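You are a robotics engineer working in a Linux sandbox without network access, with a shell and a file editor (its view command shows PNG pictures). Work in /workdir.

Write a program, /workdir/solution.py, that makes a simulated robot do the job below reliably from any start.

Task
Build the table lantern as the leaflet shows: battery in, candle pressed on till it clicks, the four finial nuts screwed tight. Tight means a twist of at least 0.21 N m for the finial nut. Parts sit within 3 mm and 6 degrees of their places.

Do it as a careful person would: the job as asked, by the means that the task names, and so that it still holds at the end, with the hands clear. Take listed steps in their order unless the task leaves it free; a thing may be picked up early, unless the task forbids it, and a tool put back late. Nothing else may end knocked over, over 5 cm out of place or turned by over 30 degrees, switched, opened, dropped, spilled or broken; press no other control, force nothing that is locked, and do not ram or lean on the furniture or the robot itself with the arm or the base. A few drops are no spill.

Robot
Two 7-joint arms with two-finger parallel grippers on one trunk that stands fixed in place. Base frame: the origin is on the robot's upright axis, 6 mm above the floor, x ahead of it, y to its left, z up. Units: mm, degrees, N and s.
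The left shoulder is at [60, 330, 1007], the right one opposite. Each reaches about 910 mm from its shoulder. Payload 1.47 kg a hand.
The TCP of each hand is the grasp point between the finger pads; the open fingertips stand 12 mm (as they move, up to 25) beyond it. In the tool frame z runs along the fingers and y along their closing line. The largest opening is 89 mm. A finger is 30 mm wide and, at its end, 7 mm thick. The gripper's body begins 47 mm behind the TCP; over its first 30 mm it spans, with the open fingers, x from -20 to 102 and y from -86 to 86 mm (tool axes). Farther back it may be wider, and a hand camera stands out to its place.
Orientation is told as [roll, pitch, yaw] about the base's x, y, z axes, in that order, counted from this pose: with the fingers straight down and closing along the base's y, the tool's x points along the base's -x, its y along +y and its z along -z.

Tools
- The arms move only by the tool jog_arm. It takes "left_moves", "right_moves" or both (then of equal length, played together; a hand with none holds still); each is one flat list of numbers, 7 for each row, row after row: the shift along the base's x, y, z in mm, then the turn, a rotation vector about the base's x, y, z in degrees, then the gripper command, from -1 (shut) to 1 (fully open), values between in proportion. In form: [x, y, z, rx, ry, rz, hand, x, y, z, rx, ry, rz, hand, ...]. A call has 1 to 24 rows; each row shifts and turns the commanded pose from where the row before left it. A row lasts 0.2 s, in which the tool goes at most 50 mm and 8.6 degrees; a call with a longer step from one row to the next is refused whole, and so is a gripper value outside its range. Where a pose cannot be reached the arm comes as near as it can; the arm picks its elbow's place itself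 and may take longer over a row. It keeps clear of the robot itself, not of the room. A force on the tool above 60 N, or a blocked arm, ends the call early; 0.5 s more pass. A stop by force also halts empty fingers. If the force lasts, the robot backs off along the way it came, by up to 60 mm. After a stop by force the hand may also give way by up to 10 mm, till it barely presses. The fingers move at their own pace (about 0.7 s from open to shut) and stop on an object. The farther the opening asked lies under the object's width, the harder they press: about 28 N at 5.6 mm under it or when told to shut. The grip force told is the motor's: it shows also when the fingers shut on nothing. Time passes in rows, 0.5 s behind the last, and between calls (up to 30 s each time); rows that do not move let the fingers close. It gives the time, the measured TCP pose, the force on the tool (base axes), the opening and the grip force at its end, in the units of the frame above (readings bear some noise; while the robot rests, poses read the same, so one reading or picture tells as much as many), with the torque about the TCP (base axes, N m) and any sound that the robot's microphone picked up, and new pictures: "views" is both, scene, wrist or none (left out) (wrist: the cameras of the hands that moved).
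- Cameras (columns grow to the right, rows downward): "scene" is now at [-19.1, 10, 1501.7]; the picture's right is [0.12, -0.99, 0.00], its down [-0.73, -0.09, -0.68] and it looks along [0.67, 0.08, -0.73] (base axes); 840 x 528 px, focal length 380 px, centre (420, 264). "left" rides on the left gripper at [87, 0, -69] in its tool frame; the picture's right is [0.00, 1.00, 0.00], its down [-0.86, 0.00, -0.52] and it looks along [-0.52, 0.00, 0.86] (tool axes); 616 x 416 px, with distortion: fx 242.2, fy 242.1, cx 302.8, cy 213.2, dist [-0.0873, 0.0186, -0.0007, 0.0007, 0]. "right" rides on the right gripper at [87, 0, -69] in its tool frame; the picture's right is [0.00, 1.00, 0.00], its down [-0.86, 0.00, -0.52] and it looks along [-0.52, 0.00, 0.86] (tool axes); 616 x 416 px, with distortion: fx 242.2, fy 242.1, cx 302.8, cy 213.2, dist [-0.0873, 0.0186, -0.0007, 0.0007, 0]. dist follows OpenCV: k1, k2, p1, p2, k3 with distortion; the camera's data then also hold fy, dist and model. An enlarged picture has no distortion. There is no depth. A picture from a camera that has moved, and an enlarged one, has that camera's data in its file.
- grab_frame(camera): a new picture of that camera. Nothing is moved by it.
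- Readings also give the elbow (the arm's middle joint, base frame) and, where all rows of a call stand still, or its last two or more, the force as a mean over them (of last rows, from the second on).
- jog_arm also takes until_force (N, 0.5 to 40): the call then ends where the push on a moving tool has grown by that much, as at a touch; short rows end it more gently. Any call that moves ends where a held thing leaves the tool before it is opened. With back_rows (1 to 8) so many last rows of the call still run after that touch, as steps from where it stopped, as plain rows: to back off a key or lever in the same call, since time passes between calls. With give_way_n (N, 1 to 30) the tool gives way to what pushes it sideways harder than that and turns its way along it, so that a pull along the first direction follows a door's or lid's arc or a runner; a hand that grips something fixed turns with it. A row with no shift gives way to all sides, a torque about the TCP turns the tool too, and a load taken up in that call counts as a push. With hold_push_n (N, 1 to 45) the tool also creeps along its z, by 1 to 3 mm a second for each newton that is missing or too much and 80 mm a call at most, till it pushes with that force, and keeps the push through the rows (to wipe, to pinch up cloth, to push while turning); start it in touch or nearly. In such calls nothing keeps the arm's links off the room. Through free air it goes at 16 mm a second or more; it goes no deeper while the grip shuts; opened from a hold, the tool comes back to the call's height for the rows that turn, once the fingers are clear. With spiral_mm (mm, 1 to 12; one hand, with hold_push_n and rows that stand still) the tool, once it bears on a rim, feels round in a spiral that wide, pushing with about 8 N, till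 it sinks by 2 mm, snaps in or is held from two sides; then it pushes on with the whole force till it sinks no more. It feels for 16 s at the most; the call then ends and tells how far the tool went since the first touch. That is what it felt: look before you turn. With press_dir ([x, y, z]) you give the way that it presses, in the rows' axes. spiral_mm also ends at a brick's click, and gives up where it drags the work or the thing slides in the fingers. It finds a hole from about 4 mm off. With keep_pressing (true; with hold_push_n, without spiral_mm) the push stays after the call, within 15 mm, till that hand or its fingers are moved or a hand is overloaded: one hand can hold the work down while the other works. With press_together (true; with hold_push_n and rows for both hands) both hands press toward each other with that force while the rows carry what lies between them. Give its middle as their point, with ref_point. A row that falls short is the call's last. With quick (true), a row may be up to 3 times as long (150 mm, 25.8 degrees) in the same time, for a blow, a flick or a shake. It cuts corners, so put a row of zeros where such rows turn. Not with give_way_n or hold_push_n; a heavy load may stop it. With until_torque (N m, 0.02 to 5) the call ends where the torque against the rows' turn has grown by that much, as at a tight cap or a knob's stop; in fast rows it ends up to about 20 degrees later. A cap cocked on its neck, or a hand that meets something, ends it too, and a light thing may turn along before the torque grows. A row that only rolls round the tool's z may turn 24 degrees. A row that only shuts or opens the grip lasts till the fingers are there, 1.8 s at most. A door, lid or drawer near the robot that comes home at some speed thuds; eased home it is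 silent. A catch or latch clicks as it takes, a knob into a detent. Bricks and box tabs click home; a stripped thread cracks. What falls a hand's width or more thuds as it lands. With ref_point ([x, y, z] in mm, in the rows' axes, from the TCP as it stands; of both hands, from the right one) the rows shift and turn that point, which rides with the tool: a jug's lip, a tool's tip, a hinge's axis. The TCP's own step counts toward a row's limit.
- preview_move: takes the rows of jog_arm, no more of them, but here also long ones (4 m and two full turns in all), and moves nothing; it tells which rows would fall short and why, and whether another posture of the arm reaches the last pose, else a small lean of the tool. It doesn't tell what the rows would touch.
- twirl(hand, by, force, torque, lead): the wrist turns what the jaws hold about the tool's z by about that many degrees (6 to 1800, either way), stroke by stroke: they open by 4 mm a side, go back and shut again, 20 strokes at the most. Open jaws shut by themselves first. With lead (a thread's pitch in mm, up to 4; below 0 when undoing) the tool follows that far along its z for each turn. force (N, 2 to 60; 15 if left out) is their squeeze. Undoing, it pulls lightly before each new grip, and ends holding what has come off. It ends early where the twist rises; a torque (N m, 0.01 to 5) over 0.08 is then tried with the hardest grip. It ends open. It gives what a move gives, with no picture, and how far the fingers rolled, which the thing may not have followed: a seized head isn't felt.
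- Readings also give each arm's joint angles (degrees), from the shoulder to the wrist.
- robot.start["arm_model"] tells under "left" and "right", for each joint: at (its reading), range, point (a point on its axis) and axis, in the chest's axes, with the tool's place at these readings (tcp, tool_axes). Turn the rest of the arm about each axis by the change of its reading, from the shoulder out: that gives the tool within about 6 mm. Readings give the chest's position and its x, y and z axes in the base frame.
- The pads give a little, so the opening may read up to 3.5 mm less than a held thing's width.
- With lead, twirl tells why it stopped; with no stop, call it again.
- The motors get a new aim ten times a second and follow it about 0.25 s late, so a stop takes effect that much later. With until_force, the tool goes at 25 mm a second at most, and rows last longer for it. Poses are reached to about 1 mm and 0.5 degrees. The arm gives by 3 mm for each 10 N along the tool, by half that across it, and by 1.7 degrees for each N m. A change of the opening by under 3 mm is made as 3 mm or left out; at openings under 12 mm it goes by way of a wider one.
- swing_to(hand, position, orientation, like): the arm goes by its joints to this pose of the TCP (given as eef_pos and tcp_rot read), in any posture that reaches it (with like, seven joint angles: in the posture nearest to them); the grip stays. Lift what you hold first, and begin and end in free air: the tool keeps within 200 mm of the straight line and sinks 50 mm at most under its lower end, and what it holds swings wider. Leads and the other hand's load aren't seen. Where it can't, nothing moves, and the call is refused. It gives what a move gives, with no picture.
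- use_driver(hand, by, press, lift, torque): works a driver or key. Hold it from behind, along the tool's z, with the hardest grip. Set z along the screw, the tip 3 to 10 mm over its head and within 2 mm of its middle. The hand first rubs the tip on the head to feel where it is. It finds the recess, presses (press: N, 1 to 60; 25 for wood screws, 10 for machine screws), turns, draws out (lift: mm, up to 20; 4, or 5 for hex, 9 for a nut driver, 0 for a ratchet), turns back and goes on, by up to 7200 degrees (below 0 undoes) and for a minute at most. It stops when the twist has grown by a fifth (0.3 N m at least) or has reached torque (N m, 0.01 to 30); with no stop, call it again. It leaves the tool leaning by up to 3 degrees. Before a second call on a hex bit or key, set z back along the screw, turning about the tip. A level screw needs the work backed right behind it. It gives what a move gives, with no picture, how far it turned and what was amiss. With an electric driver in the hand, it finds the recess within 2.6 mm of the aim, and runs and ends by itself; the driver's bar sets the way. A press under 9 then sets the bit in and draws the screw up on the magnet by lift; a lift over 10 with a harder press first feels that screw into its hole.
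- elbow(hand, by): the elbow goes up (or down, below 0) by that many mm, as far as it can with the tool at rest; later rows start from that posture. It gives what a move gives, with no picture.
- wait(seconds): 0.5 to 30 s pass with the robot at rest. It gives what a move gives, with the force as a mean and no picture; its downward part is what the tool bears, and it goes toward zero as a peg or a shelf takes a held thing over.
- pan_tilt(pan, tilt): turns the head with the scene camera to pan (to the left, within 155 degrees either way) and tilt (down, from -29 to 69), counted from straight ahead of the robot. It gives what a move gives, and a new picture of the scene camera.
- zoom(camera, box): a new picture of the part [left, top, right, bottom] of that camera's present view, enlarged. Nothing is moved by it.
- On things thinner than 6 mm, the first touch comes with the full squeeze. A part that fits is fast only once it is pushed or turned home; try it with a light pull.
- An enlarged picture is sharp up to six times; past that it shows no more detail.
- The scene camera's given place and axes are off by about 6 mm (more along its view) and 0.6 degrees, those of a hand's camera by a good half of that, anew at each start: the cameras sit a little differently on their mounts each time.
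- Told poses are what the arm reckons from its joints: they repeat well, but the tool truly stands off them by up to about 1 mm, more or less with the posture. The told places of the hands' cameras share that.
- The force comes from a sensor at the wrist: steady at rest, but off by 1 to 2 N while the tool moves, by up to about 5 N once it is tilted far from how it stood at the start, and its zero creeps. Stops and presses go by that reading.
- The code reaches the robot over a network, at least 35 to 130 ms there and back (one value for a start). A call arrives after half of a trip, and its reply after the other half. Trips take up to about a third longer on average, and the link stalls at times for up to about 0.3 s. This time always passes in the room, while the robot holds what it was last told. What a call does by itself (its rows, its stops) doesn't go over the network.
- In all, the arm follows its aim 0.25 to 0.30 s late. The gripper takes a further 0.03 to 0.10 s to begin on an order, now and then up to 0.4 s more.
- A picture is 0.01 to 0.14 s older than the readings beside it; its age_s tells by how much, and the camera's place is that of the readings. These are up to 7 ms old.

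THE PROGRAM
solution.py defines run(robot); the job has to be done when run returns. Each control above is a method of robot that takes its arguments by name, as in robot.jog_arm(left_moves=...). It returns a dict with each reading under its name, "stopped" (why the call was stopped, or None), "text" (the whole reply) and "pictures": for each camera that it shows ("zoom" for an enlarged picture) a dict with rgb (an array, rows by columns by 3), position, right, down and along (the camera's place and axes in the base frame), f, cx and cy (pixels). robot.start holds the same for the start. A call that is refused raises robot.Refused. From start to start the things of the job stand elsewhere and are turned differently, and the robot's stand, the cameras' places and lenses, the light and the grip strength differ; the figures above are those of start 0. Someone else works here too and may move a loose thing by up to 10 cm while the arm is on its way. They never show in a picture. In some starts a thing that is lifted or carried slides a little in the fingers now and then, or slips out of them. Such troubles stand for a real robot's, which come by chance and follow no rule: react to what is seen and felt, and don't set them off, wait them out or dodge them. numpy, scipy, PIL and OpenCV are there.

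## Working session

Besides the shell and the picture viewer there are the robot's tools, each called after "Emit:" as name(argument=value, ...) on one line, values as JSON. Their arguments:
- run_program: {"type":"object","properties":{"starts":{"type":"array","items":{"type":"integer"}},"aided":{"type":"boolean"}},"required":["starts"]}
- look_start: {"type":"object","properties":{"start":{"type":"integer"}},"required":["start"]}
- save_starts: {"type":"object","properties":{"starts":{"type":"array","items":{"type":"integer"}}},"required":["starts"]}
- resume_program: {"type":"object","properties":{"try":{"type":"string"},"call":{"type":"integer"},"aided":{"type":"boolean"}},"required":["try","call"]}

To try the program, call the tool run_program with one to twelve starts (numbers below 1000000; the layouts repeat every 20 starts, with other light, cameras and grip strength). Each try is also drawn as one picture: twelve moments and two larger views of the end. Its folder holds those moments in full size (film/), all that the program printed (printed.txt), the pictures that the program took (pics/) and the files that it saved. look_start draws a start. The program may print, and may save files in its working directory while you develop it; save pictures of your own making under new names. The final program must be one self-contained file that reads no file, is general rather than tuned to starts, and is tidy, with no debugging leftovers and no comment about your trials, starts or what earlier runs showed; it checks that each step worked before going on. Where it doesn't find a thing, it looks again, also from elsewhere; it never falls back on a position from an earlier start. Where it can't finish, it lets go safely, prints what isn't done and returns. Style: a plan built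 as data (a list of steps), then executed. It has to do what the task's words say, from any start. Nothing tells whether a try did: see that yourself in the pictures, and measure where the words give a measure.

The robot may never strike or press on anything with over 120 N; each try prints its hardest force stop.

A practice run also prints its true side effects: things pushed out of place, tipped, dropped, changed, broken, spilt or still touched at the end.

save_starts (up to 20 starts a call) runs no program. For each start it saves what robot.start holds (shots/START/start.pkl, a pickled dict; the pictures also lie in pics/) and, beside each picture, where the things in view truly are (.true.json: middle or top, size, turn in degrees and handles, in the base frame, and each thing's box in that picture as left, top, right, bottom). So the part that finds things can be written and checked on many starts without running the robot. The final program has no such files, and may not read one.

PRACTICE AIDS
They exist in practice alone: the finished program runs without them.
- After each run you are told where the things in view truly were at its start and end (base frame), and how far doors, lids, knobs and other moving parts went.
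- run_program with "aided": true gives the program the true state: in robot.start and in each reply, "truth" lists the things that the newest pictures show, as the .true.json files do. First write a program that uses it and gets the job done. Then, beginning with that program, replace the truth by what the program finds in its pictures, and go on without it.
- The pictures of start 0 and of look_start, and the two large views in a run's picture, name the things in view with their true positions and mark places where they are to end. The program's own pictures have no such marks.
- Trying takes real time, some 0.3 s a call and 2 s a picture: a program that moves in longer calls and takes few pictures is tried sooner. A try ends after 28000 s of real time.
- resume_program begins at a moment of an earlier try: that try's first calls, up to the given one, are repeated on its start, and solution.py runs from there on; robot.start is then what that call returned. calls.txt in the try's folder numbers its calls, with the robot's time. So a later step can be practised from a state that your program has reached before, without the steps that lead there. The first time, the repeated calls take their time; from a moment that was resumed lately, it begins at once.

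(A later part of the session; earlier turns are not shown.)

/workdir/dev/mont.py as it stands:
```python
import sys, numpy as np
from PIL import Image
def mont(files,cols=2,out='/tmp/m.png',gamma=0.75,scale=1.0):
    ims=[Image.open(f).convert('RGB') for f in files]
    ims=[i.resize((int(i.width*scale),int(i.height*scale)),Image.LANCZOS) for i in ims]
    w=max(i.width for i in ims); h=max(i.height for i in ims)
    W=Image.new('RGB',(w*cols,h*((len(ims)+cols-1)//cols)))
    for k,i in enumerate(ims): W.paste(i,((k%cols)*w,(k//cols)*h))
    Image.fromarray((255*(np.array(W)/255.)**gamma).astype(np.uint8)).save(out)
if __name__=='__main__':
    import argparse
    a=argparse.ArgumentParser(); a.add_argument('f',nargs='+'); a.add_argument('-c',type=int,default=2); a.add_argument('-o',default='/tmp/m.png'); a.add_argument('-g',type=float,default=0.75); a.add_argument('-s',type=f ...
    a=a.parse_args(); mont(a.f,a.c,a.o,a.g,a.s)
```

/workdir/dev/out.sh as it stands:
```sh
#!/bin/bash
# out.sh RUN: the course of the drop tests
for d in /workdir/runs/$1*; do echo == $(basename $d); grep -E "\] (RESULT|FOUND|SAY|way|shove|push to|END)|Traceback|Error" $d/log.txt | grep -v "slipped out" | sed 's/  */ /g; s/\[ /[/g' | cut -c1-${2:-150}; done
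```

```bash
cd /workdir/dev; for s in 8 9; do echo == $s; ./out.sh 055_start$s | grep -v -E "direct|push to|seated" | awk '/FOUND 1 /{p=1}p' | sed -E 's/([0-9]\.[0-9])[0-9]+/\1/g' | cut -c1-140 | uniq -f1 | head -75; done
```

```text
== 8
[488] FOUND 1 skirt board [552.1 -146.6 2.5] up [0. 1. 0.] 
[488] way right [-37.0 -18. 23.0 -90. 0. 0. ] 
[520] way right [40.1 0. 48.6 -0. -180. -0. ] 
[557] RESULT 1 skirt board regained
[630] FOUND 2 skirt board [677. -227.4 19.4] up [0. -0.9 0.3] 
[630] shove right 0 [673.8 -287.8 776.4 119.5 113.6 -21.0] 87.0 15 0.0 13.2
[669] FOUND 2 skirt board [677.2 -214.3 19.5] up [-0. 0.9 0.3] 
[669] shove right 44 [639.6 -212.3 779.6 179.9 -4.6 0. ] -2.9 0 36.0 21.3
[724] FOUND 2 skirt board [699.6 -215.2 28.6] up [0. 0.2 0.9] 
[724] way right [-65.4 0. 16.1 0. 150. 0. ] 
[765] RESULT 2 skirt board regained
[832] FOUND 3 skirt board [616.4 -99.8 4.3] up [-0.0 1. 0.0] 
[832] way right [37.0 -18. 23.8 -90. 0. 0. ] 
[855] way right [40.1 0. 48.6 -0. -180. -0. ] 
[903] RESULT 3 skirt board regained
[980] FOUND 4 skirt board [735. -213.3 20.6] up [-0. -0.9 0.1] 
[980] shove right 0 [744.0 -280.8 780.8 118.5 135.4 0. ] 97.6 15 0.0 21.6
[1023] FOUND 4 skirt board [737.1 -200.2 20.4] up [0.0 -0.9 0.4] 
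[1023] shove right 0 [728.3 -135.7 769.4 179.6 12.0 0. ] 277.6 15 0.0 10.2
[1065] FOUND 4 skirt board [734.9 -214.6 21.1] up [0. -0.9 0.1 ] 
[1065] shove right 0 [744.0 -282.2 780.8 118.5 135.4 0. ] 97.6 15 0.0 21.6
[1108] FOUND 4 skirt board [737.1 -201.8 20.3] up [-0. 0.9 0.4] 
[1108] shove right 0 [728.4 -137.2 769.6 179.6 12.0 0. ] 277.6 15 0.0 10.4
[1150] FOUND 4 skirt board [734.8 -215.7 20.7] up [0. -0.9 0.1 ] 
[1150] shove right 0 [743.8 -283.2 780.8 135.4 -118.5 0. ] 97.6 15 0.0 21.6
[1192] FOUND 4 skirt board [735.7 -201.8 20.6] up [0. -0.9 0.1] 
[1192] way right [-26.3 -18. 33.2 -89.4 11.7 11.7] 
[1201] SAY skirt board 4: the fingers met something beside the skirt board
[1238] FOUND 4 skirt board [735.5 -202.1 20.3] up [-0. -0.9 0.1] 
[1238] way right [-26.3 -18. 33.6 -89.4 11.7 11.7] 
[1247] SAY skirt board 4: the fingers met something beside the skirt board
[1284] FOUND 4 skirt board [735.9 -202.3 16.9] up [0. -0.9 0.2] 
[1284] shove right 0 [739.1 -270.5 780.6 111.4 127.4 16.7] 97.6 15 0.0 20.4
[1327] FOUND 4 skirt board [736.4 -189.9 19.8] up [0.0 0.9 0.3] 
[1327] way right [-26.3 -18. 32.7 -89.4 11.7 11.7] 
[1349] way right [37.8 0. 51.2 0. 165. 0. ] 
[1360] SAY skirt board 4: the fingers met something beside the skirt board
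[1360] RESULT 4 skirt board FAILED
[1651] SAY lattice panel 1: the lattice panel is nowhere to be found
[1651] RESULT 5 lattice panel FAILED
[1669] SAY lattice panel 2: the fingers did not close on the lattice panel
[1710] FOUND 5 lattice panel [643.8 -352.6 60.5] up [-0.0 -0.1 0.9] 
[1759] FOUND 6 lattice panel [744.6 -12.2 45.5] up [1. 0. -0.] 
[1759] way right [81.6 0. 74.2 -0. -105. -0. ] 
[1804] RESULT 6 lattice panel regained
[1870] FOUND 7 lattice panel [672.7 -36.9 19.1] up [0.3 0.9 0. ] 
[1870] shove right 0 [663.3 32.3 777.2 179.6 12.0 0. ] 277.6 15 0.0 18.0
[1909] FOUND 7 lattice panel [675.9 -45.1 19. ] up [0.3 0.9 0.0] 
[1909] shove right 44 [611.1 -108.8 790.6 -160.1 -65.6 -21.0] 44.5 15 0.0 29.0
[1948] FOUND 7 lattice panel [675.8 -45.2 18.5] up [0.3 -0.9 0. ] 
[1951] shove left 44 [611.1 -108.8 790.8 -160.1 -65.6 -21.0] 44.5 15 0.0 29.2
[1989] FOUND 7 lattice panel [675.8 -45.4 18.3] up [0.3 0.9 -0. ] 
[1992] shove left 44 [611.0 -109.0 790.5 -62.8 153.5 8.2] 44.5 15 0.0 29.0
[2032] FOUND 7 lattice panel [675.8 -45.4 18.2] up [-0.3 0.9 -0. ] 
[2032] shove right 0 [612.2 -107.9 787.0 -135.3 56.6 -17.8] 44.5 15 0.0 28.2
[2070] FOUND 7 lattice panel [681.2 -43.9 15.7] up [-0.2 0.9 0. ] 
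[2070] shove right 0 [671.7 25.7 777.2 179.6 12.0 0. ] 277.6 15 0.0 18.0
[2109] FOUND 7 lattice panel [683.8 -48.8 2.5] up [0. -1. 0.] 
[2109] shove right 0 [675.3 14.2 760.4 179.6 12.0 0. ] 277.6 15 0.0 1.1
[2148] FOUND 7 lattice panel [686.8 -62.4 2.5] up [-0. -1. -0.] 
[2148] shove right 0 [691.3 8.1 760.4 123.1 -131.3 -0. ] 266.3 62.8 99.0 1.1
[2195] FOUND 7 lattice panel [681.7 -142.4 2.5] up [0. 1. 0.] 
[2195] shove right 44 [686.2 -73.0 759.4 123.0 -131.3 -0. ] 266.2 0 99.0 1.1
[2241] FOUND 7 lattice panel [680.7 -159.4 2.5] up [0. 1. 0.] 
[2241] shove right 44 [685.0 -89.9 759.4 123.2 -131.2 -0. ] 266.4 0.4 99.0 1.1
[2287] FOUND 7 lattice panel [679.4 -176. 2.5] up [0. 1. -0.] 
[2287] shove right 44 [683.4 -106.5 759.4 123.6 -130.8 -0. ] 266.7 0.7 99.0 1.1
[2333] FOUND 7 lattice panel [678.7 -194.1 2.5] up [0. 1. -0.] 
[2333] shove right 44 [682.6 -124.5 759.4 123.7 -130.7 -0. ] 266.8 1.1 99.0 1.1
[2379] FOUND 7 lattice panel [678.5 -211.4 2.5] up [0. 1. -0.] 
[2379] shove right 44 [681.9 -141.8 759.4 124.0 -130.3 -0. ] 267.1 0.8 99.0 1.1
[2425] FOUND 7 lattice panel [677. -228.4 2.5] up [-0. 1. 0.] 
[2425] shove right 44 [680.4 -159.0 759.4 124.0 -130.3 -0. ] 267.1 0 99.0 1.1
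[2471] FOUND 7 lattice panel [676.3 -244.7 2.5] up [-0. -1. -0.] 
[2471] shove right 44 [679.5 -175.3 759.4 124.2 -130.2 -0. ] 267.3 0 99.0 1.1
== 9
[647] FOUND 1 skirt board [576.1 -169.7 27.9] up [-0. -0. 1.] 
[658] RESULT 1 skirt board regained
[723] FOUND 2 skirt board [611.1 -108.9 8.3] up [-0.0 -0.9 0.1] 
[723] shove right 0 [545.8 -113.7 758.0 131.9 -122.4 0. ] 4.2 15 0.0 2.3
[761] FOUND 2 skirt board [617.9 -105.9 2.5] up [-0. 1. 0.] 
[761] shove right 0 [684.0 -101.0 756.8 179.8 6.6 0. ] 184.2 15 0.0 1.1
[799] FOUND 2 skirt board [605. -107.5 3.9] up [-0.0 1. 0.0] 
[799] shove right 0 [659.9 -96.2 756.5 -116.2 94.9 -29.9] 191.5 60 0.0 1.1
[838] FOUND 2 skirt board [550.8 -120.4 2.5] up [-0. 1. -0.] 
[838] way right [41.1 -18. 23.0 -90. 0. 0. ] 
[860] way right [40.1 0. 48.6 -0. -180. -0. ] 
[892] RESULT 2 skirt board regained
[1019] FOUND 3 skirt board [589.1 -217.7 38.6] up [0.0 0.1 0.9] 
[1033] SAY skirt board 3: the fingers did not close on the skirt board
[1095] FOUND 3 skirt board [591.1 -226.5 38.7] up [-0.0 0.1 0.9] 
[1111] SAY skirt board 3: the fingers did not close on the skirt board
[1367] SAY skirt board 3: the skirt board is nowhere to be found
[1367] RESULT 3 skirt board FAILED
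[1420] FOUND 4 skirt board [809.2 -158. 3.6] up [-0.0 1. -0.0] 
[1420] shove right 0 [841.5 -183.1 761.3 151.5 65.8 38.7] 136.9 30 0.0 1.6
[1459] FOUND 4 skirt board [796. -153.5 2.5] up [0. -1. 0.] 
[1459] shove right 0 [795.9 -93.9 760.2 -177.7 -6.5 -23.4] 274.2 30 0.0 1.1
[1497] FOUND 4 skirt board [797.3 -180.5 2.5] up [0. -1. 0.] 
[1497] shove right 0 [829.5 -167.6 760.9 158.4 16.0 31.0] 191.5 23.3 36.0 1.1
[1539] FOUND 4 skirt board [761.6 -187.6 3.4] up [-0.0 -1. 0.0] 
[1539] shove right 44 [793.5 -179.0 759.2 -175.0 -22.8 -23.0] 194.8 0 36.0 1.1
[1577] FOUND 4 skirt board [745.3 -192.5 2.5] up [0. 1. -0.] 
[1577] shove right 44 [776.2 -183.7 759.2 -174.8 -24.1 -23.0] 195.7 0.0 36.0 1.1
[1615] FOUND 4 skirt board [728.7 -198.4 2.5] up [0. 1. -0.] 
[1615] shove right 44 [759.4 -189.3 759.2 -174.5 -25.3 -22.9] 196.5 0.2 36.0 1.1
[1653] FOUND 4 skirt board [711.4 -203.8 2.5] up [0. -1. 0.] 
[1653] shove right 44 [747.6 -192.4 755.9 177.9 27.3 0. ] 197.4 0 36.0 1.1
[1691] FOUND 4 skirt board [694.6 -211.1 3.4] up [0.0 1. 0.0] 
[1691] shove right 44 [730.7 -198.8 755.9 177.6 29.1 0. ] 198.6 0.7 36.0 1.1
[1729] FOUND 4 skirt board [676.7 -217.6 2.5] up [-0. 1. -0.] 
[1729] shove right 44 [712.5 -204.8 755.9 177.3 30.6 0. ] 199.5 0.2 36.0 1.1
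[1767] FOUND 4 skirt board [660.2 -225.3 2.5] up [0. -1. -0.] 
[1767] shove right 44 [695.8 -212.1 755.9 177.2 31.5 0. ] 200.1 0.4 36.0 1.1
[1805] FOUND 4 skirt board [642.8 -232.7 2.5] up [0. -1. 0.] 
[1805] shove right 44 [678.5 -219.2 755.9 177.0 32.3 0. ] 200.7 0.1 36.0 1.1
[1843] FOUND 4 skirt board [626.6 -240.4 2.5] up [-0. -1. 0.] 
[1843] shove right 44 [662.3 -226.7 755.9 176.9 32.8 0. ] 201.0 0 36.0 1.1
[2150] SAY skirt board 4: the skirt board is nowhere to be found
[2150] RESULT 4 skirt board FAILED
[2367] SAY lattice panel 1: the lattice panel is nowhere to be found
[2367] RESULT 5 lattice panel FAILED
[2584] SAY lattice panel 2: the lattice panel is nowhere to be found
[2584] RESULT 6 lattice panel FAILED
[2600] SAY lattice panel 3: the fingers did not close on the lattice panel
[2808] SAY lattice panel 3: the lattice panel is nowhere to be found
[2808] RESULT 6 lattice panel FAILED
[2812] SAY The lantern is built.
[2812] END t 5222.3 cpu 1909 real 5383
```

```bash
cd /workdir/dev; cat v.py cl.sh; ./cl.sh 055_start8 1361 1425 150 | grep -v -E "^\[[0-9]+\] +\. (wait|swing)" | cut -c1-170 | head -70
```

```text
"""v.py RUN:call[:panel] ... : debug pictures side by side (small) -> /tmp/m.png"""
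import sys,glob,cv2,numpy as np
ims=[]
for a in sys.argv[1:]:
    p=a.split(':'); d=glob.glob('/workdir/runs/'+p[0]+'*')[0]
    f=[f for f in sorted(glob.glob(d+'/dbg_*.jpg')) if int(f.split('dbg_')[1][:4])<=int(p[1])][-1]; im=cv2.imread(f); print(f[-18:])
    w=im.shape[1]; im=im[:,:2184] if w>2200 and len(p)<3 else im
    ims.append(cv2.resize(im,(1300,int(im.shape[0]*1300/im.shape[1])),interpolation=cv2.INTER_AREA))
cv2.imwrite('/tmp/m.png',np.concatenate(ims,0))
#!/bin/bash
# cl.sh RUN FROMCALL TOCALL [width]
awk -v a=$2 -v b=$3 -F'[][]' '$2+0>=a && $2+0<=b' $(ls -d /workdir/runs/$1*)/log.txt | sed 's/  */ /g; s/\[ /[/g; s/jog_a //; s/ t [0-9.]* / /' | cut -c1-${4:-200}
[1361] . r 1 [0. 0. 0.] [423.6, -223.8, 753.1] [89.3, -0.4, -116.3] F [-1.9, 1.1, -2.9] w 31.9 
[1362] . r 12 [0. 0. 235.] [423.3, -224.2, 988.5] [89.2, -0.4, -116.3] F [-1.5, 1.2, -2.7] w 31.9 
[1363] . r 1 [0. 0. 0.] [423.3, -224.2, 988.4] [89.2, -0.4, -116.3] F [-1.6, 1.4, -2.9] w 43.9 
[1364] . r 1 [0. 0. 5.] [423.5, -224.0, 993.6] [89.2, -0.4, -116.3] F [-1.8, 1.3, -3.0] w 43.9 
[1365] . r 24 [-9.7 -149.8 75.2] [414.5, -372.2, 1067.7] [-32.5, 3.0, 116.4] F [0.5, 0.3, -1.1] w 43.9 
[1366] . r 9 [-3.7 -56.2 28.2] [410.4, -428.6, 1096.0] [-0.1, -32.9, 69.9] F [1.6, 0.0, -0.4] w 43.9 
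[1368] . r 1 [0. 0. 0.] [410.2, -429.7, 1097.4] [-0.1, -33.0, 70.2] F [1.7, 0.2, -0.4] w 88.8 
[1368] STEP 13 lattice panel 1 cpu 288 real 1724 MB 341
[1368] chose in 0 s
[1368] way right [0. -0. 102.66 180. 0. 0. ] direct
[1369] . r 1 [0. 0. 5.] [409.9, -429.8, 1102.6] [-0.2, -33.0, 70.2] F [1.8, 0.4, -0.6] w 88.8 
[1370] . r 1 [0. 0. 0.] [410.0, -429.8, 1102.5] [-0.1, -33.0, 70.2] F [1.9, 0.3, -0.6] w 19.7 
[1371] . r 24 [158.3 64.9 -174.8] [569.0, -364.9, 926.9] [-1.8, 5.6, -127.0] F [1.3, 0.1, -0.3] w 19.7 
[1372] . r 5 [33. 13.5 -36.4] [601.5, -351.1, 891.3] [0.2, -0.1, -93.8] F [1.1, -0.1, -0.4] w 19.7 
[1376] best panel 7 sup 0.81 [0.86 0.5 0.36] moved [-0.08 2.66 -0.01 0.18 -0. 0.08]
[1376] track panel (8, 5) sup 0.81 [0.86 0.5 0.36] [598.67 -351.27 745.33 0.14 0.13 86.38] moved [-0. 0. -0. 0. -0. -0.]
[1377] . r 11 [-2.8 -0.2 -42.4] {'until_force': 5} [598.7, -351.5, 847.5] [-0.3, -0.2, -93.4] F [1.3, -0.1, -0.2] w 19.7 
[1378] . r 1 [0. 0. 0.] [598.9, -351.6, 847.8] [-0.3, -0.2, -93.4] F [1.2, -0.1, -0.2] w 19.7 
[1379] . r 1 [0. 0. 0.] [598.9, -351.6, 847.7] [-0.3, 0.3, -93.4] F [1.2, 0.0, -0.2] w 4.8 
[1380] . r 3 [0. 0. 14.] [598.8, -351.7, 861.5] [-0.3, 0.3, -93.4] F [0.9, -0.1, -0.4] w 4.8 
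[1380] INJECT drop at row 5 of 16
[1381] . r 8 [4.4 98.4 182.3] [603.4, -253.3, 1044.1] [0.0, 0.0, -91.5] F [1.0, -0.3, -0.3] w 12.7 heard: thud
[1382] . r 1 [0 0 0] [603.4, -253.0, 1044.1] [0.0, 0.0, -91.5] F [1.0, -0.2, -0.1] w 0.0 
[1382] SAY lattice panel 1: the lattice panel has slipped out of the fingers
[1383] . r 1 [0. 0. 0.] [603.4, -253.0, 1044.1] [0.0, 0.0, -91.5] F [0.9, -0.2, -0.2] w 12.0 
[1384] . r 1 [0. 0. 5.] [603.4, -252.9, 1049.7] [0.0, 0.0, -91.5] F [0.9, -0.1, -0.3] w 12.0 
[1385] . r 24 [-165.7 -151.8 40.5] [437.7, -404.1, 1090.1] [-15.0, -24.2, 102.5] F [1.5, 0.2, -0.5] w 12.0 
[1386] . r 4 [-27.6 -25.3 6.8] [409.9, -429.8, 1096.9] [0.0, -32.6, 70.0] F [1.7, 0.2, -0.8] w 12.0 
[1388] . r 1 [0. 0. 0.] [410.2, -429.6, 1097.0] [0.2, -33.2, 69.8] F [1.6, 0.4, -0.6] w 88.8 
[1392] track lantern (12, 6) sup 0.72 [0.71 0.65 0.74] [563.86 10.71 735.09 -0. 0. -0.35] moved [0.04 0.03 0.22 -0. 0. -0. ]
[1396] track body (12, 6) sup 0.78 [0.66 0.67 0.7 ] [632.14 320.13 735.31 0. -0. 7.28] moved [0.04 0.47 0.44 0. -0. -0.38]
[1400] track body (12, 6) sup 0.61 [0.5 0.46 0.59] [679.67 -294.38 735.22 0. 0. -3.53] moved [-0.5 -0.09 0.34 0. 0. 0.17]
[1405] . r 24 [197.8 229.7 -69.5] [607.4, -199.0, 1027.3] [-1.3, 11.1, -108.8] F [1.2, 0.0, -0.4] w 88.8 
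[1406] . r 1 [8.2 9.6 -2.9] [614.7, -190.8, 1025.2] [-0.2, 10.2, -101.7] F [1.3, 0.2, -0.3] w 88.8 
[1409] . r 12 [-19.5 -63.2 6.9] [596.0, -253.1, 1032.1] [0.0, 24.9, -172.0] F [0.3, 0.3, -1.0] w 88.8 
[1411] best body 10 sup 0.51 [0.2 0.53 0.32 0.5 ] moved [9.84 0.15 -8.22 0.45 -12.12 1.24]
[1415] best body 12 sup 0.56 [0.7 0.35 0.36 0.47] moved [0.7 0.22 1.63 0.37 0.57 -0.26]
[1415] best body 10 sup 0.53 [0.28 0.45 0.28 0.49] moved [-14.35 -18.63 117.85 -1.75 116.41 131.93]
[1419] best body 12 sup 0.52 [0.71 0.17 0.34 0.44] moved [48.56 -0.21 56.23 -0.09 -95.17 0.38]
[1419] best body 10 sup 0.53 [0.62 0.37 0.39 0.51] moved [-50.06 30.77 78.53 -76.03 64.94 -94.21]
[1423] best body 12 sup 0.67 [0.71 0.53 0.55 0.66] moved [4.83 12.63 3.84 6.95 -2.75 0.89]
[1423] best body 10 sup 0.36 [0.45 0. 0.12 0.19] moved [92.99 10.32 54.81 132.5 11.46 -111.49]
[1423] best body 10 sup 0.53 [0.28 0.45 0.28 0.5 ] moved [-53.34 6.38 87.52 -64.68 70.71 -94.47]
```

```bash
cd /workdir/dev; grep -h -E "INJECT" /workdir/runs/055_start9/log.txt | tr '\n' ' '; python3 v.py 055_start8:1411 055_start8:1423 055_start9:1019 055_start9:1030; cat pic.py | head -20
```

```text
[608] INJECT drop at row 7 of 13 [688] INJECT drop at row 10 of 22 [921] INJECT drop at row 18 of 21 [1385] INJECT drop at row 2 of 14 [2165] INJECT drop at row 22 of 24 [2386] INJECT drop at row 5 of 18 /dbg_1411_best.jpg
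/dbg_1423_best.jpg
/dbg_1019_best.jpg
dbg_1026_track.jpg
"""pic.py RUN CALL [CALL...] [-c N] : montage of the pictures of those calls (my numbering) -> /tmp/m.png"""
import sys,glob,pickle,cv2,argparse,os
sys.path.insert(0,os.path.dirname(__file__))
from mont import mont
a=argparse.ArgumentParser(); a.add_argument('f',nargs='+'); a.add_argument('-c',type=int,default=2); a.add_argument('-g',type=float,default=0.75); a.add_argument('-s',type=float,default=1); a=a.parse_args()
files=[]
for spec in a.f:
    run,calls=spec.split(':'); d=glob.glob('/workdir/runs/'+run)[0]
    want=[c for c in calls.split(',')]
    first=int(open(d+'/log.txt').readline().split(']')[0][1:]) if pickle.load(open(d+'/cfg.pkl','rb')).get('state') else 0
    f=open(d+'/rec.pkl','rb'); i=first; got={}
    try:
        while any(c.isdigit() and c not in got for c in want):
            n,k,r=pickle.load(f)
            if str(i) in want:
                p=f'/tmp/p_{run}_{i}.png'; got[str(i)]=p
                cv2.imwrite(p,cv2.imdecode(list(r['pictures'].values())[0]['rgb'],1)[...,::-1])
            i+=1
    except EOFError: pass
    files+=[got[c] if c.isdigit() else glob.glob(d+'/dbg_%04d_*'%int(c[1:]))[0] for c in want]
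```

View /tmp/m.png

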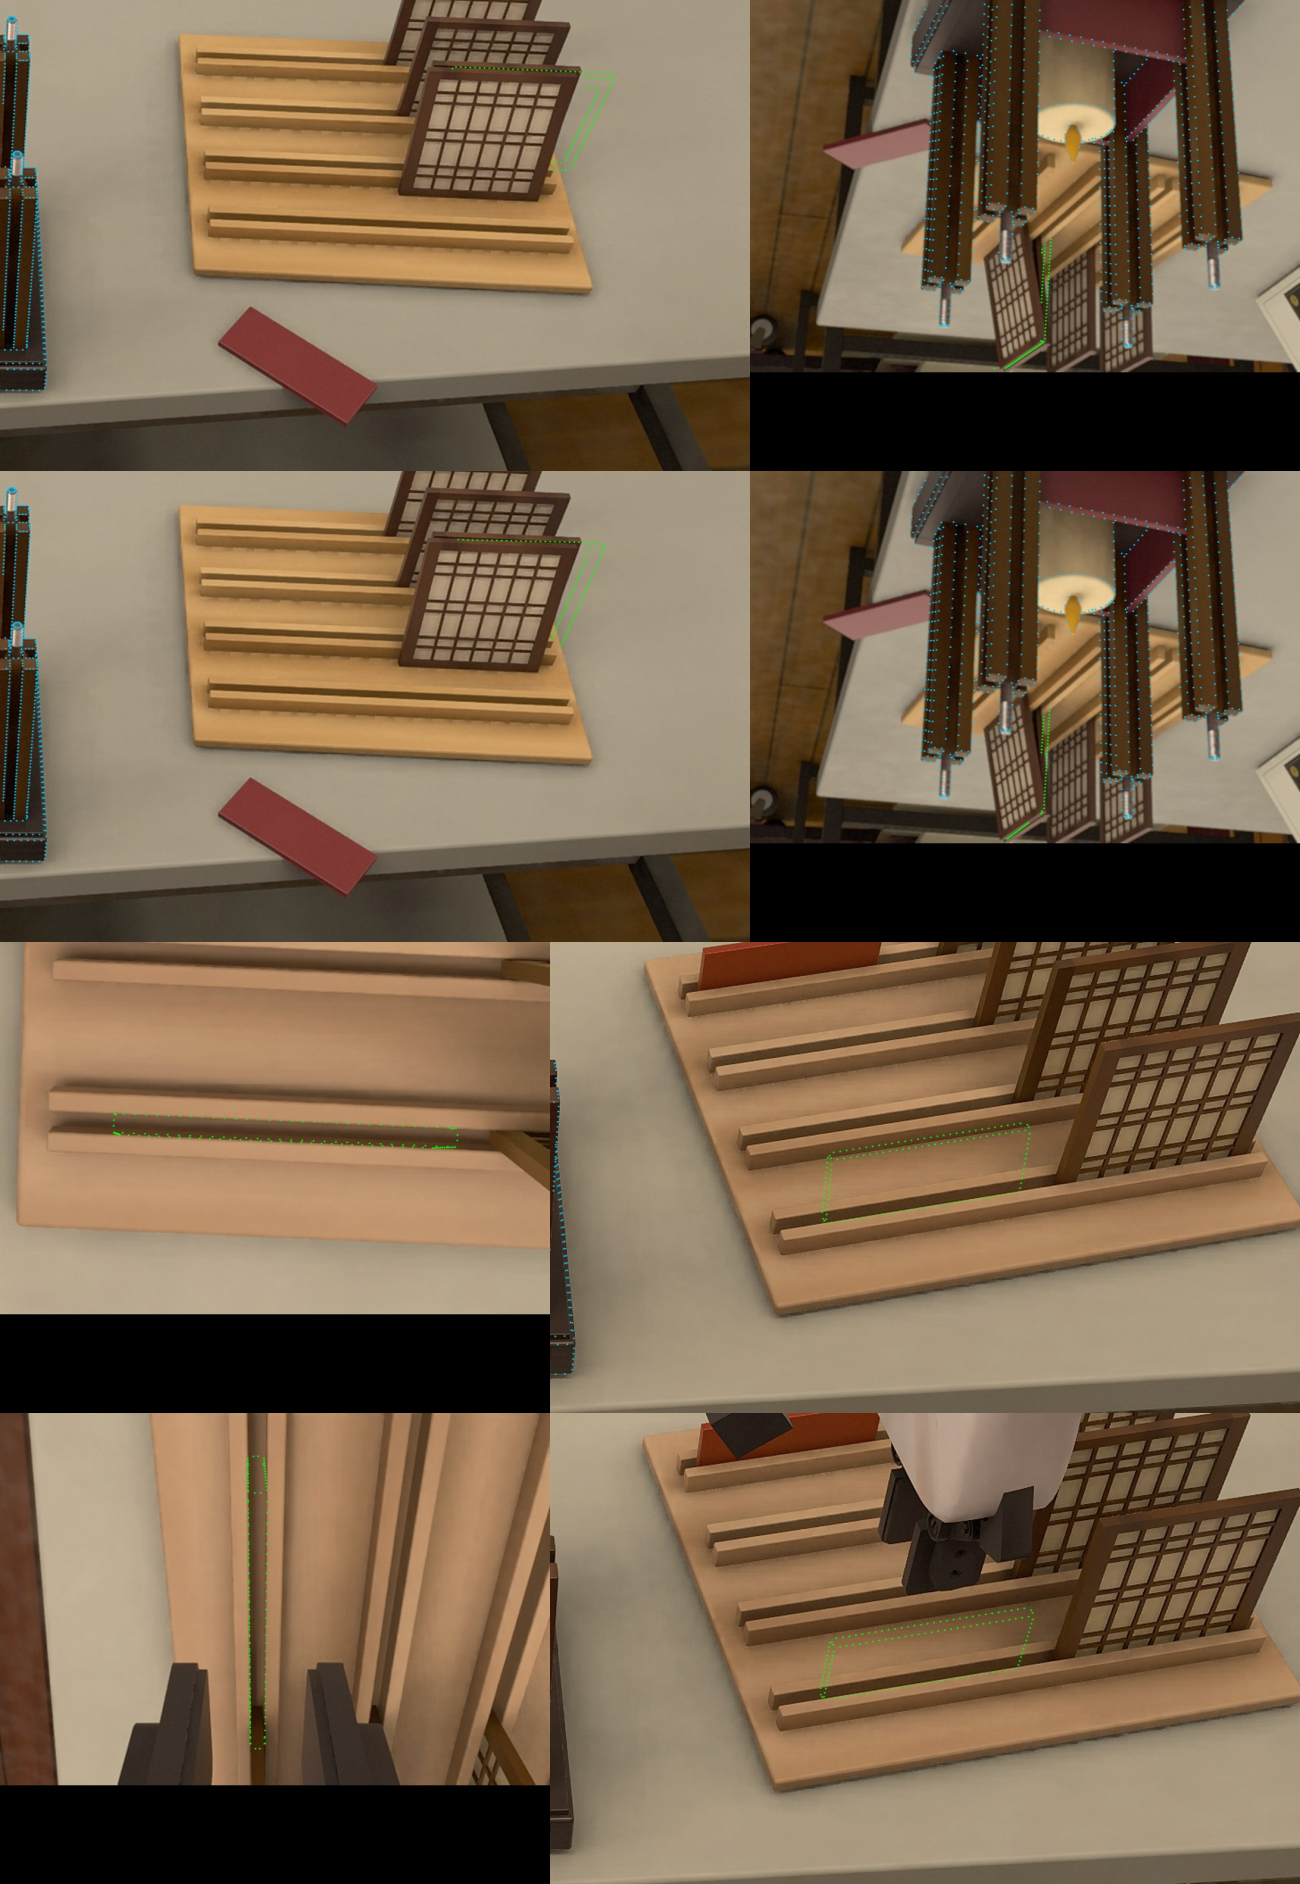

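```bash
cd /workdir/dev; cat src/30_vision.py; cat o_bench.py
```

```text
# ---------------------------------------------------------------- seeing: edge search and edge fit

SHAPE_ERROR = 0.15
TINTS = np.array([[1, 1, 1], [1.5, 0, -1.5], [-1, 2, -1]]).T / 3    # brightness, red against blue, green against both


class View:
    """An enlarged (undistorted) picture. Its true pose is told pose, then mount error, then the arm's sag."""

    def __init__(self, picture, mount, screens=()):
        self.told = camera_pose(picture)
        self.mount, self.sag, self.screens = mount, Unknown(), list(screens)
        self.focal = picture["f"]
        self.centre = np.array([picture["cx"], picture["cy"]]) - 0.5
        self.rgb = np.asarray(picture["rgb"], np.float32)
        self.size = np.array(self.rgb.shape[1::-1])
        self.tones = np.log(self.rgb + 30)
        smooth = cv2.GaussianBlur(self.tones, (0, 0), 1.0)
        self.grain = max(0.0025, float(np.median(norm(smooth[:, 2:] - smooth[:, :-2], axis=2))) / 2)
        self.depth, self.oddness, self._maps = None, None, {}

    @property
    def pose(self):
        return self.told @ self.mount.pose @ self.sag.pose

    def pixels(self, points):
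        seen = carry(inv(self.pose), points)
        return self.centre + self.focal * seen[..., :2] / np.maximum(seen[..., 2:], 1.0)

    def scale(self, point):
        """Pixels for each mm at this point."""
        return self.focal / max(carry(inv(self.pose), point)[2], 30.0)

    def inside(self, pixels, margin=3):
        return ((pixels > margin) & (pixels < self.size - 1 - margin)).all(-1)

    def normals(self, points, tangents):
        along = self.pixels(points + 0.1 * tangents) - self.pixels(points)
        return along[:, ::-1] * (1, -1) / np.maximum(norm(along, axis=1, keepdims=True), 1e-9)

    def facing(self, body, most=3000, framed=False):
        """At most so many of the body's edge rows, in its own frame, that it does not hide itself."""
        eye = carry(inv(body.pose), self.pose[:3, 3])
        rows = body.shape.outline(eye)
        rows = rows[rows[:, 6] > 0]
        if framed:
            rows = rows[self.inside(self.pixels(carry(body.pose, rows[:, :3])))]
        rows = rows[::1 + len(rows) // most]
        return rows[~body.shape.hides(rows[:, :3], eye, -0.25)]

    def unhidden(self, body, rows, others):
        points, eye = carry(body.pose, rows[:, :3]), self.pose[:3, 3]
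        hidden = np.zeros(len(rows), bool)
        for other in others:
            if other is not body:
                hidden |= other.hides(points, eye, -0.25)
        for screen in self.screens:
            hidden |= screen.hides(points, eye, 0.0)
        return rows[~hidden]

    def visible(self, body, others=()):
        """The body's edge rows that are in the picture and that nothing known hides."""
        return self.unhidden(body, self.facing(body, framed=True), others)

    def edges_near(self, points, tangents, reach):
        """Along each point's normal: the normal, and the places and strengths of the four strongest edges."""
        centres, normals = self.pixels(points), self.normals(points, tangents)
        offsets = np.arange(-np.ceil(reach) - 3, np.ceil(reach) + 3.1, 0.5, dtype=np.float32)
        profile = 0
        for side in (-2.4, -1.2, 0, 1.2, 2.4):
            spots = (centres + side * normals[:, ::-1] * (1, -1))[:, None] + offsets[:, None] * normals[:, None]
            profile = profile + cv2.remap(self.rgb, spots.astype(np.float32), None, cv2.INTER_LINEAR,
                                          borderMode=cv2.BORDER_REPLICATE) / 5
        profile = cv2.GaussianBlur(profile, (9, 1), 1.5)
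        level = (profile[:, 2:] + profile[:, :-2]) / 2 + 30
        slope = norm(profile[:, 2:] - profile[:, :-2], axis=2)
        before, here, after = slope[:, :-2], slope[:, 1:-1], slope[:, 2:]
        contrast = np.where((here > before) & (here >= after), here / level.mean(2)[:, 1:-1], 0)
        places = offsets[2:-2] + 0.25 * (before - after) / np.minimum(before - 2 * here + after, -1e-9)
        best = np.argsort(-contrast, axis=1)[:, :4]
        contrast, places = np.take_along_axis(contrast, best, 1), np.take_along_axis(places, best, 1)
        strength = contrast ** 2 / (contrast ** 2 + (4 * self.grain) ** 2)
        strength *= np.sqrt(contrast / np.maximum(contrast[:, :1], 1e-9))
        return normals, (normals * centres).sum(1, keepdims=True) + places, strength

    def edge_maps(self, slack):
        """For twelve directions of the normal: how clear an edge lies within slack pixels."""
        slack = int(np.clip(round(slack), 1, 12))
        if slack not in self._maps:
            smooth = cv2.GaussianBlur(self.tones, (0, 0), 1.0)
            across, down = (cv2.Sobel(smooth, -1, *order, scale=1 / 8) for order in ((1, 0), (0, 1)))
            xx, xy, yy = (cv2.GaussianBlur((a * b).sum(2), (0, 0), 1.0)
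                          for a, b in ((across, across), (across, down), (down, down)))
            energy = xx + yy + (4 * self.grain) ** 2
            disc = cv2.getStructuringElement(cv2.MORPH_ELLIPSE, (2 * slack - 1,) * 2)
            maps = []
            for angle in np.arange(12) * np.pi / 6:
                match = np.maximum(((xx - yy) * np.cos(angle) + 2 * xy * np.sin(angle)) / energy, 0) ** 3
                maps.append(cv2.GaussianBlur(cv2.dilate(match.astype(np.float32), disc), (0, 0), 0.5 * slack))
            self._maps[slack] = np.array(maps)
        return self._maps[slack]

    def compare(self, things):
        """Notes for each pixel how far away the known things are, and how unlike their face there it looks (0 to 1)."""
        tints = cv2.resize(self.tones, None, fx=0.5, fy=0.5, interpolation=cv2.INTER_AREA) @ TINTS
        lines, columns = np.indices(tints.shape[:2])
        rays = np.dstack([(np.dstack([columns, lines]) * 2 + 0.5 - self.centre) / self.focal, np.ones(lines.shape)]) @ self.pose[:3, :3].T
        depths = np.array([thing.hits(self.pose[:3, 3], rays.reshape(-1, 3)).reshape(lines.shape) for thing in [*things, *self.screens]])
        depth = np.nan_to_num(depths.min(0), posinf=0)
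        faces = 3 * depths.argmin(0) + np.abs(np.cross(*np.gradient(rays * depth[..., None], axis=(0, 1)))).argmax(-1)
        oddness = np.full(lines.shape, 9.0)
        for face in np.unique(faces[depth > 0]):
            mask = (faces == face) & (depth > 0)
            near = cv2.dilate(mask.astype(np.uint8), np.ones((3, 3))) > 0
            usual = np.median(tints[mask], axis=0)
            spread = 1.5 * np.median(np.abs(tints[mask] - usual), axis=0) + (0.05, 0.012, 0.008)
            oddness[near] = np.minimum(oddness[near], norm((tints[near] - usual) / spread, axis=1))
        self.depth, self.oddness = depth, np.clip(oddness / 3 - 0.6, 0, 1)

    def strangeness(self, points):
        """The oddness at the points; nan where they are not in sight."""
        pixels = self.pixels(points)
        columns, lines = (pixels * self.inside(pixels)[:, None] / 2 + 0.25).astype(int).T
        seen = self.inside(pixels) & (carry(inv(self.pose), points)[:, 2] < self.depth[lines, columns] + 2)
        return np.where(seen, self.oddness[lines, columns], np.nan)


def camera_pose(picture):
    pose = shift(*picture["position"])
    pose[:3, :3] = Rotation.from_matrix(np.c_[picture["right"], picture["down"], picture["along"]]).as_matrix()
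    return pose


def edge_match(view, maps, body, shifts, others):
    """How much of the body's edges the picture shows at each of its shifts, and how much there is to show."""
    whole = view.facing(body, most=400)
    rows = view.unhidden(body, whole, others)
    points = carry(body.pose, rows[:, :3])
    normals = view.normals(points, rows[:, 3:6] @ body.pose[:3, :3].T)
    bins = np.round(np.arctan2(normals[:, 1], normals[:, 0]) * 12 / np.pi).astype(int) % 12
    pixels = view.pixels(points + shifts[:, None])
    framed = view.inside(pixels, 0)
    columns, lines = np.moveaxis(np.round(pixels * framed[..., None]).astype(int), -1, 0)
    return np.where(framed, maps[bins, lines, columns], 0.25) @ rows[:, 6], max(rows[:, 6].sum(), 0.5 * whole[:, 6].sum())


def search(views, shape, poses, reach, pitch, others=(), keep=4, admit=None):
    """The best matches, as (score, pose), among the given poses shifted level by up to reach (x and y).

    admit tells at which of some places the shape's middle may be."""
    reach = np.broadcast_to(reach, 2)
    counts = np.ceil(reach / (12 * pitch)).astype(int)
    half = reach / counts
    xs, ys = (np.arange(-round(h / pitch), round(h / pitch) + 1) * pitch for h in half)
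    grid = np.array([(x, y, 0) for x in xs for y in ys])
    tiles = [(2 * np.array(cell) + 1) * half - reach for cell in np.ndindex(*counts)]
    maps = [view.edge_maps((0.7 * pitch + view.sag.spread[0] / 2) * view.scale(poses[0][:3, 3])) for view in views]
    matches = []
    for pose, tile in itertools.product(poses, tiles):
        body = Body(shape, shift(*tile) @ pose)
        shifts = grid[admit(body.middle + grid)] if admit else grid
        if len(shifts):
            shown, whole = zip(*(edge_match(*sight, body, shifts, others) for sight in zip(views, maps)))
            scores = sum(shown) / sum(whole)
            matches += [(scores[index], shift(*shifts[index]) @ body.pose) for index in np.argsort(-scores)[:6]]
    best = []
    for score, pose in sorted(matches, key=lambda match: -match[0]):
        if len(best) < keep and all(shape.apart(pose, other) > 3 * pitch for _, other in best):
            best.append((score, pose))
    return best


def fit(views, bodies, others=(), slack=3.0, cameras=()):
    """Adjusts the bodies, the views' sags and the given cameras' mounts till the bodies' edges lie on the pictures'."""
    unknowns = {id(u): u for u in [*bodies, *(c.mount for c in cameras), *(v.sag for v in views)] if u.spread.any()}
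    slots = {key: slice(6 * i, 6 * i + 6) for i, key in enumerate(unknowns)}
    weights = block_diag(*(u.weights for u in unknowns.values()))
    for share in (1, 0.55, 0.3, 0.15, 0.08, 0):
        sightings = []
        for view, body in itertools.product(views, bodies):
            rows = view.visible(body, [*bodies, *others])
            if len(rows) >= 4:
                points = carry(body.pose, rows[:, :3])
                blur = max(0.8, share * slack * view.scale(points.mean(0)))
                found = view.edges_near(points, rows[:, 3:6] @ body.pose[:3, :3].T, min(2.5 * blur, 40))
                sightings.append((view, body, rows, blur, *found))
        for _ in range(4):
            matrix = weights.copy()
            vector = -weights @ np.concatenate([to_vector(inv(u.prior) @ u.pose) for u in unknowns.values()])
            for view, body, rows, blur, normals, places, strength in sightings:
                relative = inv(view.pose) @ body.pose
                seen = carry(relative, rows[:, :3])
                flat = seen[:, :2] / seen[:, 2:]
                misses = places - (normals * (view.centre + view.focal * flat)).sum(1, keepdims=True)
                likely = strength * np.exp(-0.5 * (misses / blur) ** 2)
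                likely /= likely.sum(1, keepdims=True) + 0.15
                miss = (likely * misses).sum(1) / np.maximum(likely.sum(1), 1e-9)
                variance = (0.5 * blur) ** 2 + (SHAPE_ERROR * view.focal / seen[:, 2]) ** 2
                weight = rows[:, 6] * likely.sum(1) / (1 + len(rows) / 30) / variance
                pull = view.focal / seen[:, 2:] * np.c_[normals, -(normals * flat).sum(1)]
                jacobian = np.zeros((len(rows), len(weights)))
                of_camera = -np.einsum("ni,nij->nj", pull, lever(seen))
                of_body = np.einsum("ni,nij->nj", pull @ relative[:3, :3], lever(rows[:, :3]))
                for unknown, block in ((body, of_body), (view.mount, of_camera), (view.sag, of_camera)):
                    if id(unknown) in slots:
                        jacobian[:, slots[id(unknown)]] = block
                matrix += jacobian.T @ (weight[:, None] * jacobian)
                vector += jacobian.T @ (weight * miss)
            change = np.linalg.solve(matrix, vector)
            for key, unknown in unknowns.items():
                unknown.pose = unknown.pose @ from_vector(change[slots[key]])


def support(views, body, others=(), least=0.25):
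    """The share of the body's visible edges that the pictures confirm; low where under least of it is in view."""
    confirmed, expected, whole = 0.0, 0.0, 0.0
    for view in views:
        rows = view.visible(body, others)
        whole = max(whole, view.facing(body)[:, 6].sum())
        if len(rows) >= 4:
            points = carry(body.pose, rows[:, :3])
            leeway = max(1.0, 0.35 * view.scale(points.mean(0)))
            normals, places, strength = view.edges_near(points, rows[:, 3:6] @ body.pose[:3, :3].T, 2 * leeway)
            misses = places - (normals * view.pixels(points)).sum(1, keepdims=True)
            confirmed += rows[:, 6] @ (strength * np.exp(-0.5 * (misses / leeway) ** 2)).max(1)
            expected += rows[:, 6].sum()
    return confirmed / max(expected, least * whole, 1e-9)


def fit_best(views, body, starts, others, spread, slack, pivot=(0, 0, 0)):
    """Fits the body from each of the starts and keeps the best, in doubt the nearest; returns its support."""
    others, trials = [other for other in others if other is not body], []
    for start in starts:
        trial = Body(body.shape, start).expect(spread, pivot)
        fit(views, [trial], others, slack=slack)
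        share = support(views, trial, others)
        trials.append((share - 0.004 * min(body.shape.apart(trial.pose, body.pose), 10), share, trial.pose))
        for view in views:
            view.sag.pose = view.sag.prior
    _, share, body.pose = max(trials, key=lambda trial: trial[0])
    return share


def track(views, body, others, reach, swing, spread, rises=(0,)):
    """Looks for the body within reach mm and swing degrees of its pose and moves it to the best match.

    Returns the support for that match."""
    pitch = float(np.clip(reach / 8, 1, 3))
    step = np.degrees(3 * pitch / norm(np.ptp(body.corners[:, :2], axis=0)))
    angles = np.linspace(-swing, swing, 1 + 2 * int(np.ceil(swing / step)))
    poses = [shift(*body.middle + rise * UP) @ turn(z=angle) @ shift(*-body.middle) @ body.pose
             for angle in angles for rise in rises]
    matches = search(views, body.shape, poses, reach, pitch, [other for other in others if other is not body], keep=2)
    starts = [body.pose] + [pose for score, pose in matches if score > 0.8 * matches[0][0]]
    return fit_best(views, body, starts, others, spread, 1.5 * pitch)


def strange_room(views, corner, size, cell):
    """For each cell of a room: how well the views agree that something unknown is in it."""
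    cells = np.moveaxis(np.indices(np.round(size / cell).astype(int)), 0, -1)
    votes = np.array([view.strangeness(corner + cell * cells.reshape(-1, 3)) for view in views])
    count = np.isfinite(votes).sum(0)
    room = np.nansum(votes, 0) / (count + 0.5) + np.nan_to_num(votes, nan=1).min(0) * (count > 1)
    return room.reshape(cells.shape[:3]) / 2


def fill_room(views, shape, corner, size, cell, breed, tries=1200):
    """Poses at which the shape fills out something unknown in this room, the best first.

    They are found by random descent; with breed, the worse tries start anew from the better ones."""
    room, dice, middle = strange_room(views, corner, size, cell), np.random.default_rng(0), shape.corners.mean(0)
    skin, half = dice.choice(shape.skin, 60, replace=False) - middle, shape.corners[-1] - middle
    probes = np.r_[skin * (1 / cell - 0.5 / half), skin * (1 / cell + 2.5 / half)]
    weights = np.repeat([1, -0.5], len(skin)) / len(skin)
    chances = (room ** 3 / (gaussian_filter(room ** 3, 5) + 0.01)).ravel() + 1e-12
    places = np.transpose(np.unravel_index(dice.choice(room.size, tries, p=chances / chances.sum()), room.shape)) * 1.0
    turns = Rotation.from_euler("xyz", np.c_[90 * dice.integers(4, size=(tries, 2)), dice.uniform(0, 360, tries)], degrees=True).as_matrix()
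    for stride, blur in ((4, 2.0), (2.5, 1.4), (1.5, 1.0), (0.8, 0.7), (0.4, 0.5)):
        blurred, scores = gaussian_filter(room, blur), np.full(tries, -1.0)
        for _ in range(25):
            moves = dice.normal(0, stride, (2, tries, 3)) * dice.integers(2, size=(2, tries, 3))
            new_places, new_turns = places + moves[0], Rotation.from_rotvec(moves[1] * cell / norm(half)).as_matrix() @ turns
            spots = (new_turns @ probes.T + new_places[..., None]).transpose(1, 0, 2)
            new_scores = map_coordinates(blurred, spots, order=0) @ weights
            better = new_scores > scores
            places[better], turns[better], scores[better] = new_places[better], new_turns[better], new_scores[better]
        order = np.repeat(np.argsort(-scores), 1 + breed)[:tries]
        places, turns, scores = places[order], turns[order], scores[order]
    for place, rotation in zip(places[scores > 0.1], turns):
        yield np.r_[np.c_[rotation, corner + cell * place - rotation @ middle], np.eye(4)[3:]]


def distinct(shape, poses, gap, keep):
    """Bodies at the first of the poses that stick out of each other by more than the gap."""
    bodies = []
    for pose in poses:
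        if len(bodies) < keep and all(other.gaps(carry(pose, shape.skin[::3])).max() > gap for other in bodies):
            bodies.append(Body(shape, pose))
    return bodies
import replay; from replay import *
import time
replay._PICS[0]=False; replay._LOG[0]=open('/dev/null','w'); cv2.setNumThreads(1)
def case(f):
    u=replay._U(open(f,'rb')); u.link=None; job,part,area,group,centre,found=u.load(); replay._JOB[0]=job; replay._mend(job); part.shape=part.kind.shape
    views=[View({**p,'rgb':cv2.imdecode(p['rgb'],1)},m,sc) for p,m,sc in group]
    for v in views[:3]: v.sag.expect(FAR_SAG)
    for v in views: v.compare(job.pieces())
    return job,part,area,views,centre,found
if __name__=='__main__':
  for f in sys.argv[1:]:
    t=time.time(); job,part,area,views,centre,found=case(f); out=''
    for poses in suspects(job,part.kind,views,area):
        trial=Body(part.shape,poses[0]); s=fit_best(views,trial,poses,job.things(),part.kind.tumbled,3); d=norm(trial.middle-centre)
        out+=' %.2f@%.0f'%(s,d)
        if d<5 and s>0.55: out+=' up%s'%trial.pose[2,:3]+('' if found is None else ' was %.2f'%found[2,2]); break
    else: out+=' MISS'
    sys.stdout.write('%s %s%s %.0fs\n'%(f[11:-4],part.kind.name[:5],out,time.time()-t))
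```

```bash
cd /workdir/dev; for r in "055_start8 2195 2206" "055_start8 2241 2252" "055_start9 1577 1588" "055_start9 1691 1702" "055_start8 1349 1360"; do ./cl.sh $r 260 | grep -E "until_force|best|track" | sed "s/'until_force'/uf/" | cut -c1-230; echo; done; cat c_rear.py
```

```text
[2195] best body 12 sup 0.78 [0.66 0.69 0.76 0.81] moved [0.22 0.18 0.07 0.04 -0. -0.14]
[2199] . r 8 [1.1 0.4 -28.5] {uf: 5} [686.3, -73.1, 763.5] [-0.2, 0.2, 86.2] F [0.7, -0.2, -0.2] w 43.9 
[2200] . r 9 [-0.1 0.1 -8.1] {uf: 3} [686.4, -73.1, 758.7] [-0.1, -0.3, 86.3] F [0.9, 0.0, 0.5] w 43.9 STOP 9 (right hand): on the row's line, as far along as the tool got
[2202] . r 12 [-1.6 -23.9 0. ] {uf: 5} [684.8, -95.0, 760.7] [-0.2, 0.0, 86.3] F [1.0, 2.6, -0.4] w 43.9 

[2241] best body 12 sup 0.78 [0.73 0.68 0. 0.73] moved [0.25 -0.62 0.22 -0.18 -0.01 -0.24]
[2245] . r 8 [-1.5 0.7 -30.7] {uf: 5} [683.2, -90.4, 762.2] [0.0, 0.3, 86.4] F [0.7, -0.3, -0.1] w 43.9 
[2246] . r 8 [1.8 0.4 -6.8] {uf: 3} [685.0, -89.4, 758.5] [0.0, 0.0, 86.4] F [0.4, -0.3, 0.4] w 43.9 STOP 8 (right hand): on the row's line, as far along as the tool got
[2248] . r 13 [-1.5 -24.4 0. ] {uf: 5} [683.3, -111.6, 760.0] [0.0, -0.3, 86.5] F [-0.1, 3.6, -0.2] w 43.9 

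[1577] best body 8 sup 0.84 [0.87 0.87 0.83 0.78] moved [0.1 -0.31 -0.15 -0.61 0.12 0.1 ]
[1581] . r 8 [-1.1 0.7 -29.8] {uf: 5} [775.1, -183.7, 763.1] [0.2, 15.1, -164.2] F [-0.4, -0.6, 1.2] w 44.1 
[1582] . r 8 [1.2 -0.1 -7.8] {uf: 3} [775.8, -183.2, 759.5] [0.1, 15.1, -164.2] F [0.0, -0.5, 1.8] w 44.1 STOP 6 (right hand): on the row's line, as far along as the tool got
[1584] . r 13 [-23.2 -6.5 0. ] {uf: 5} [754.1, -190.4, 761.9] [-0.4, 15.0, -164.2] F [2.4, 0.3, 2.2] w 44.1 

[1691] best body 8 sup 0.77 [0.72 0.78 0.79 0.71] moved [0.19 -0.02 -0.28 -1.43 0.21 0.19]
[1695] . r 8 [-0.8 -0.2 -31.1] {uf: 5} [730.0, -198.9, 759.8] [0.1, -0.3, -161.5] F [-0.3, -0.7, 1.4] w 44.5 
[1696] . r 8 [0.7 0. -7.9] {uf: 3} [730.9, -199.1, 756.4] [-0.2, 0.3, -161.5] F [-0.4, -0.5, 1.7] w 44.5 STOP 7 (right hand): on the row's line, as far along as the tool got
[1698] . r 13 [-23.4 -7.9 0. ] {uf: 5} [707.3, -206.4, 758.8] [0.1, 0.0, -160.9] F [2.1, 0.5, 1.2] w 44.5 

[1357] best board 1 sup 0.86 [0.84 0.67 0.6 ] moved [0.48 -1.21 -1.65 -0.86 -0.64 0.4 ]
[1357] track board (8, 5) sup 0.86 [0.84 0.66 0.59] [522.43 -229.84 736.12 43.92 -97.46 -98.63] moved [-0.01 -0.04 -0.04 0. 0.03 -0.02]
[1358] . r 24 [1.8 0.5 -114.4] {uf: 5} [423.5, -223.7, 765.9] [89.3, -0.4, -116.3] F [-1.7, 1.2, -2.9] w 19.9 
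[1359] . r 14 [35.9 -17.6 -28.9] {uf: 5} [423.6, -223.8, 753.0] [89.3, -0.4, -116.3] F [-1.9, 1.1, -2.9] w 19.9 right hand out of reach, approached as far as the arm can: row 4 (row 4: the arm would meet the robot's body; short by

def _case(job,kind,posefn):
    seat=kind.seats[0]
    live=[p for p in job.loose if p.kind is kind and not getattr(p,'dead',0)]
    way=next(w for p in live for w in any_ways(job,p,p.straightened)); take(job,way); part=way.part; hand=way.hand; pose=posefn(job)
    pose=min((pose@s for s in part.kind.turns),key=lambda p:abs(hand.roll(p@inv(hand.hold))))
    hand.travel(tool_over(hand,pose,0),job.things()); hand.load=None; hand.grip(70); hand.move(100*UP)
    job.way=None; job.lost.append(part); _T['n']+=1; _T['step']=9; _T['fresh']=1; take_stock(job); _work(job,part)
def _work(job,part):
    kind=part.kind
    for k in range(3):
        try:
            way=next((w for w in any_ways(job,part,part.straightened) if plan_rest(job,w,free_spots(job,part,True),None)),None) if k else None
            if way:
                log('way',way.hand.side,to_vector(way.hold)); take(job,way); put_down(job,None); log('RESULT',_T['n'],kind.name,'regained'); return
            P=Pusher(job,part); push=next((p for p in P.pushes(np.zeros(3)) if p.side and P.equip(p)),None) or P.first_push()
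            if not push: break
            shove(job,part,push)
        except Setback as e:
            log('SAY',e); back_off(job); take_stock(job)
    part.dead=1; log('RESULT',_T['n'],kind.name,'FAILED')
def _cases(*cases):
    def go(job):
        for c in cases:
            try: _case(job,*c)
            except (Setback,Impasse) as e: log('SAY',e); give_up(job); job.lost=[]; job.way=None
    _CFG.update(until=3,post=go,drops={'x':1})
def _again(state,*cases):
    def go(job):
        part=job.loose[-1]; job.lose(part); take_stock(job); _T['n']=9; _T['step']=9; _work(job,part)
        for c in cases: _case(job,*c)
    _CFG.update(state=state,first=3,until=3,post=go,drops={'x':1})
```

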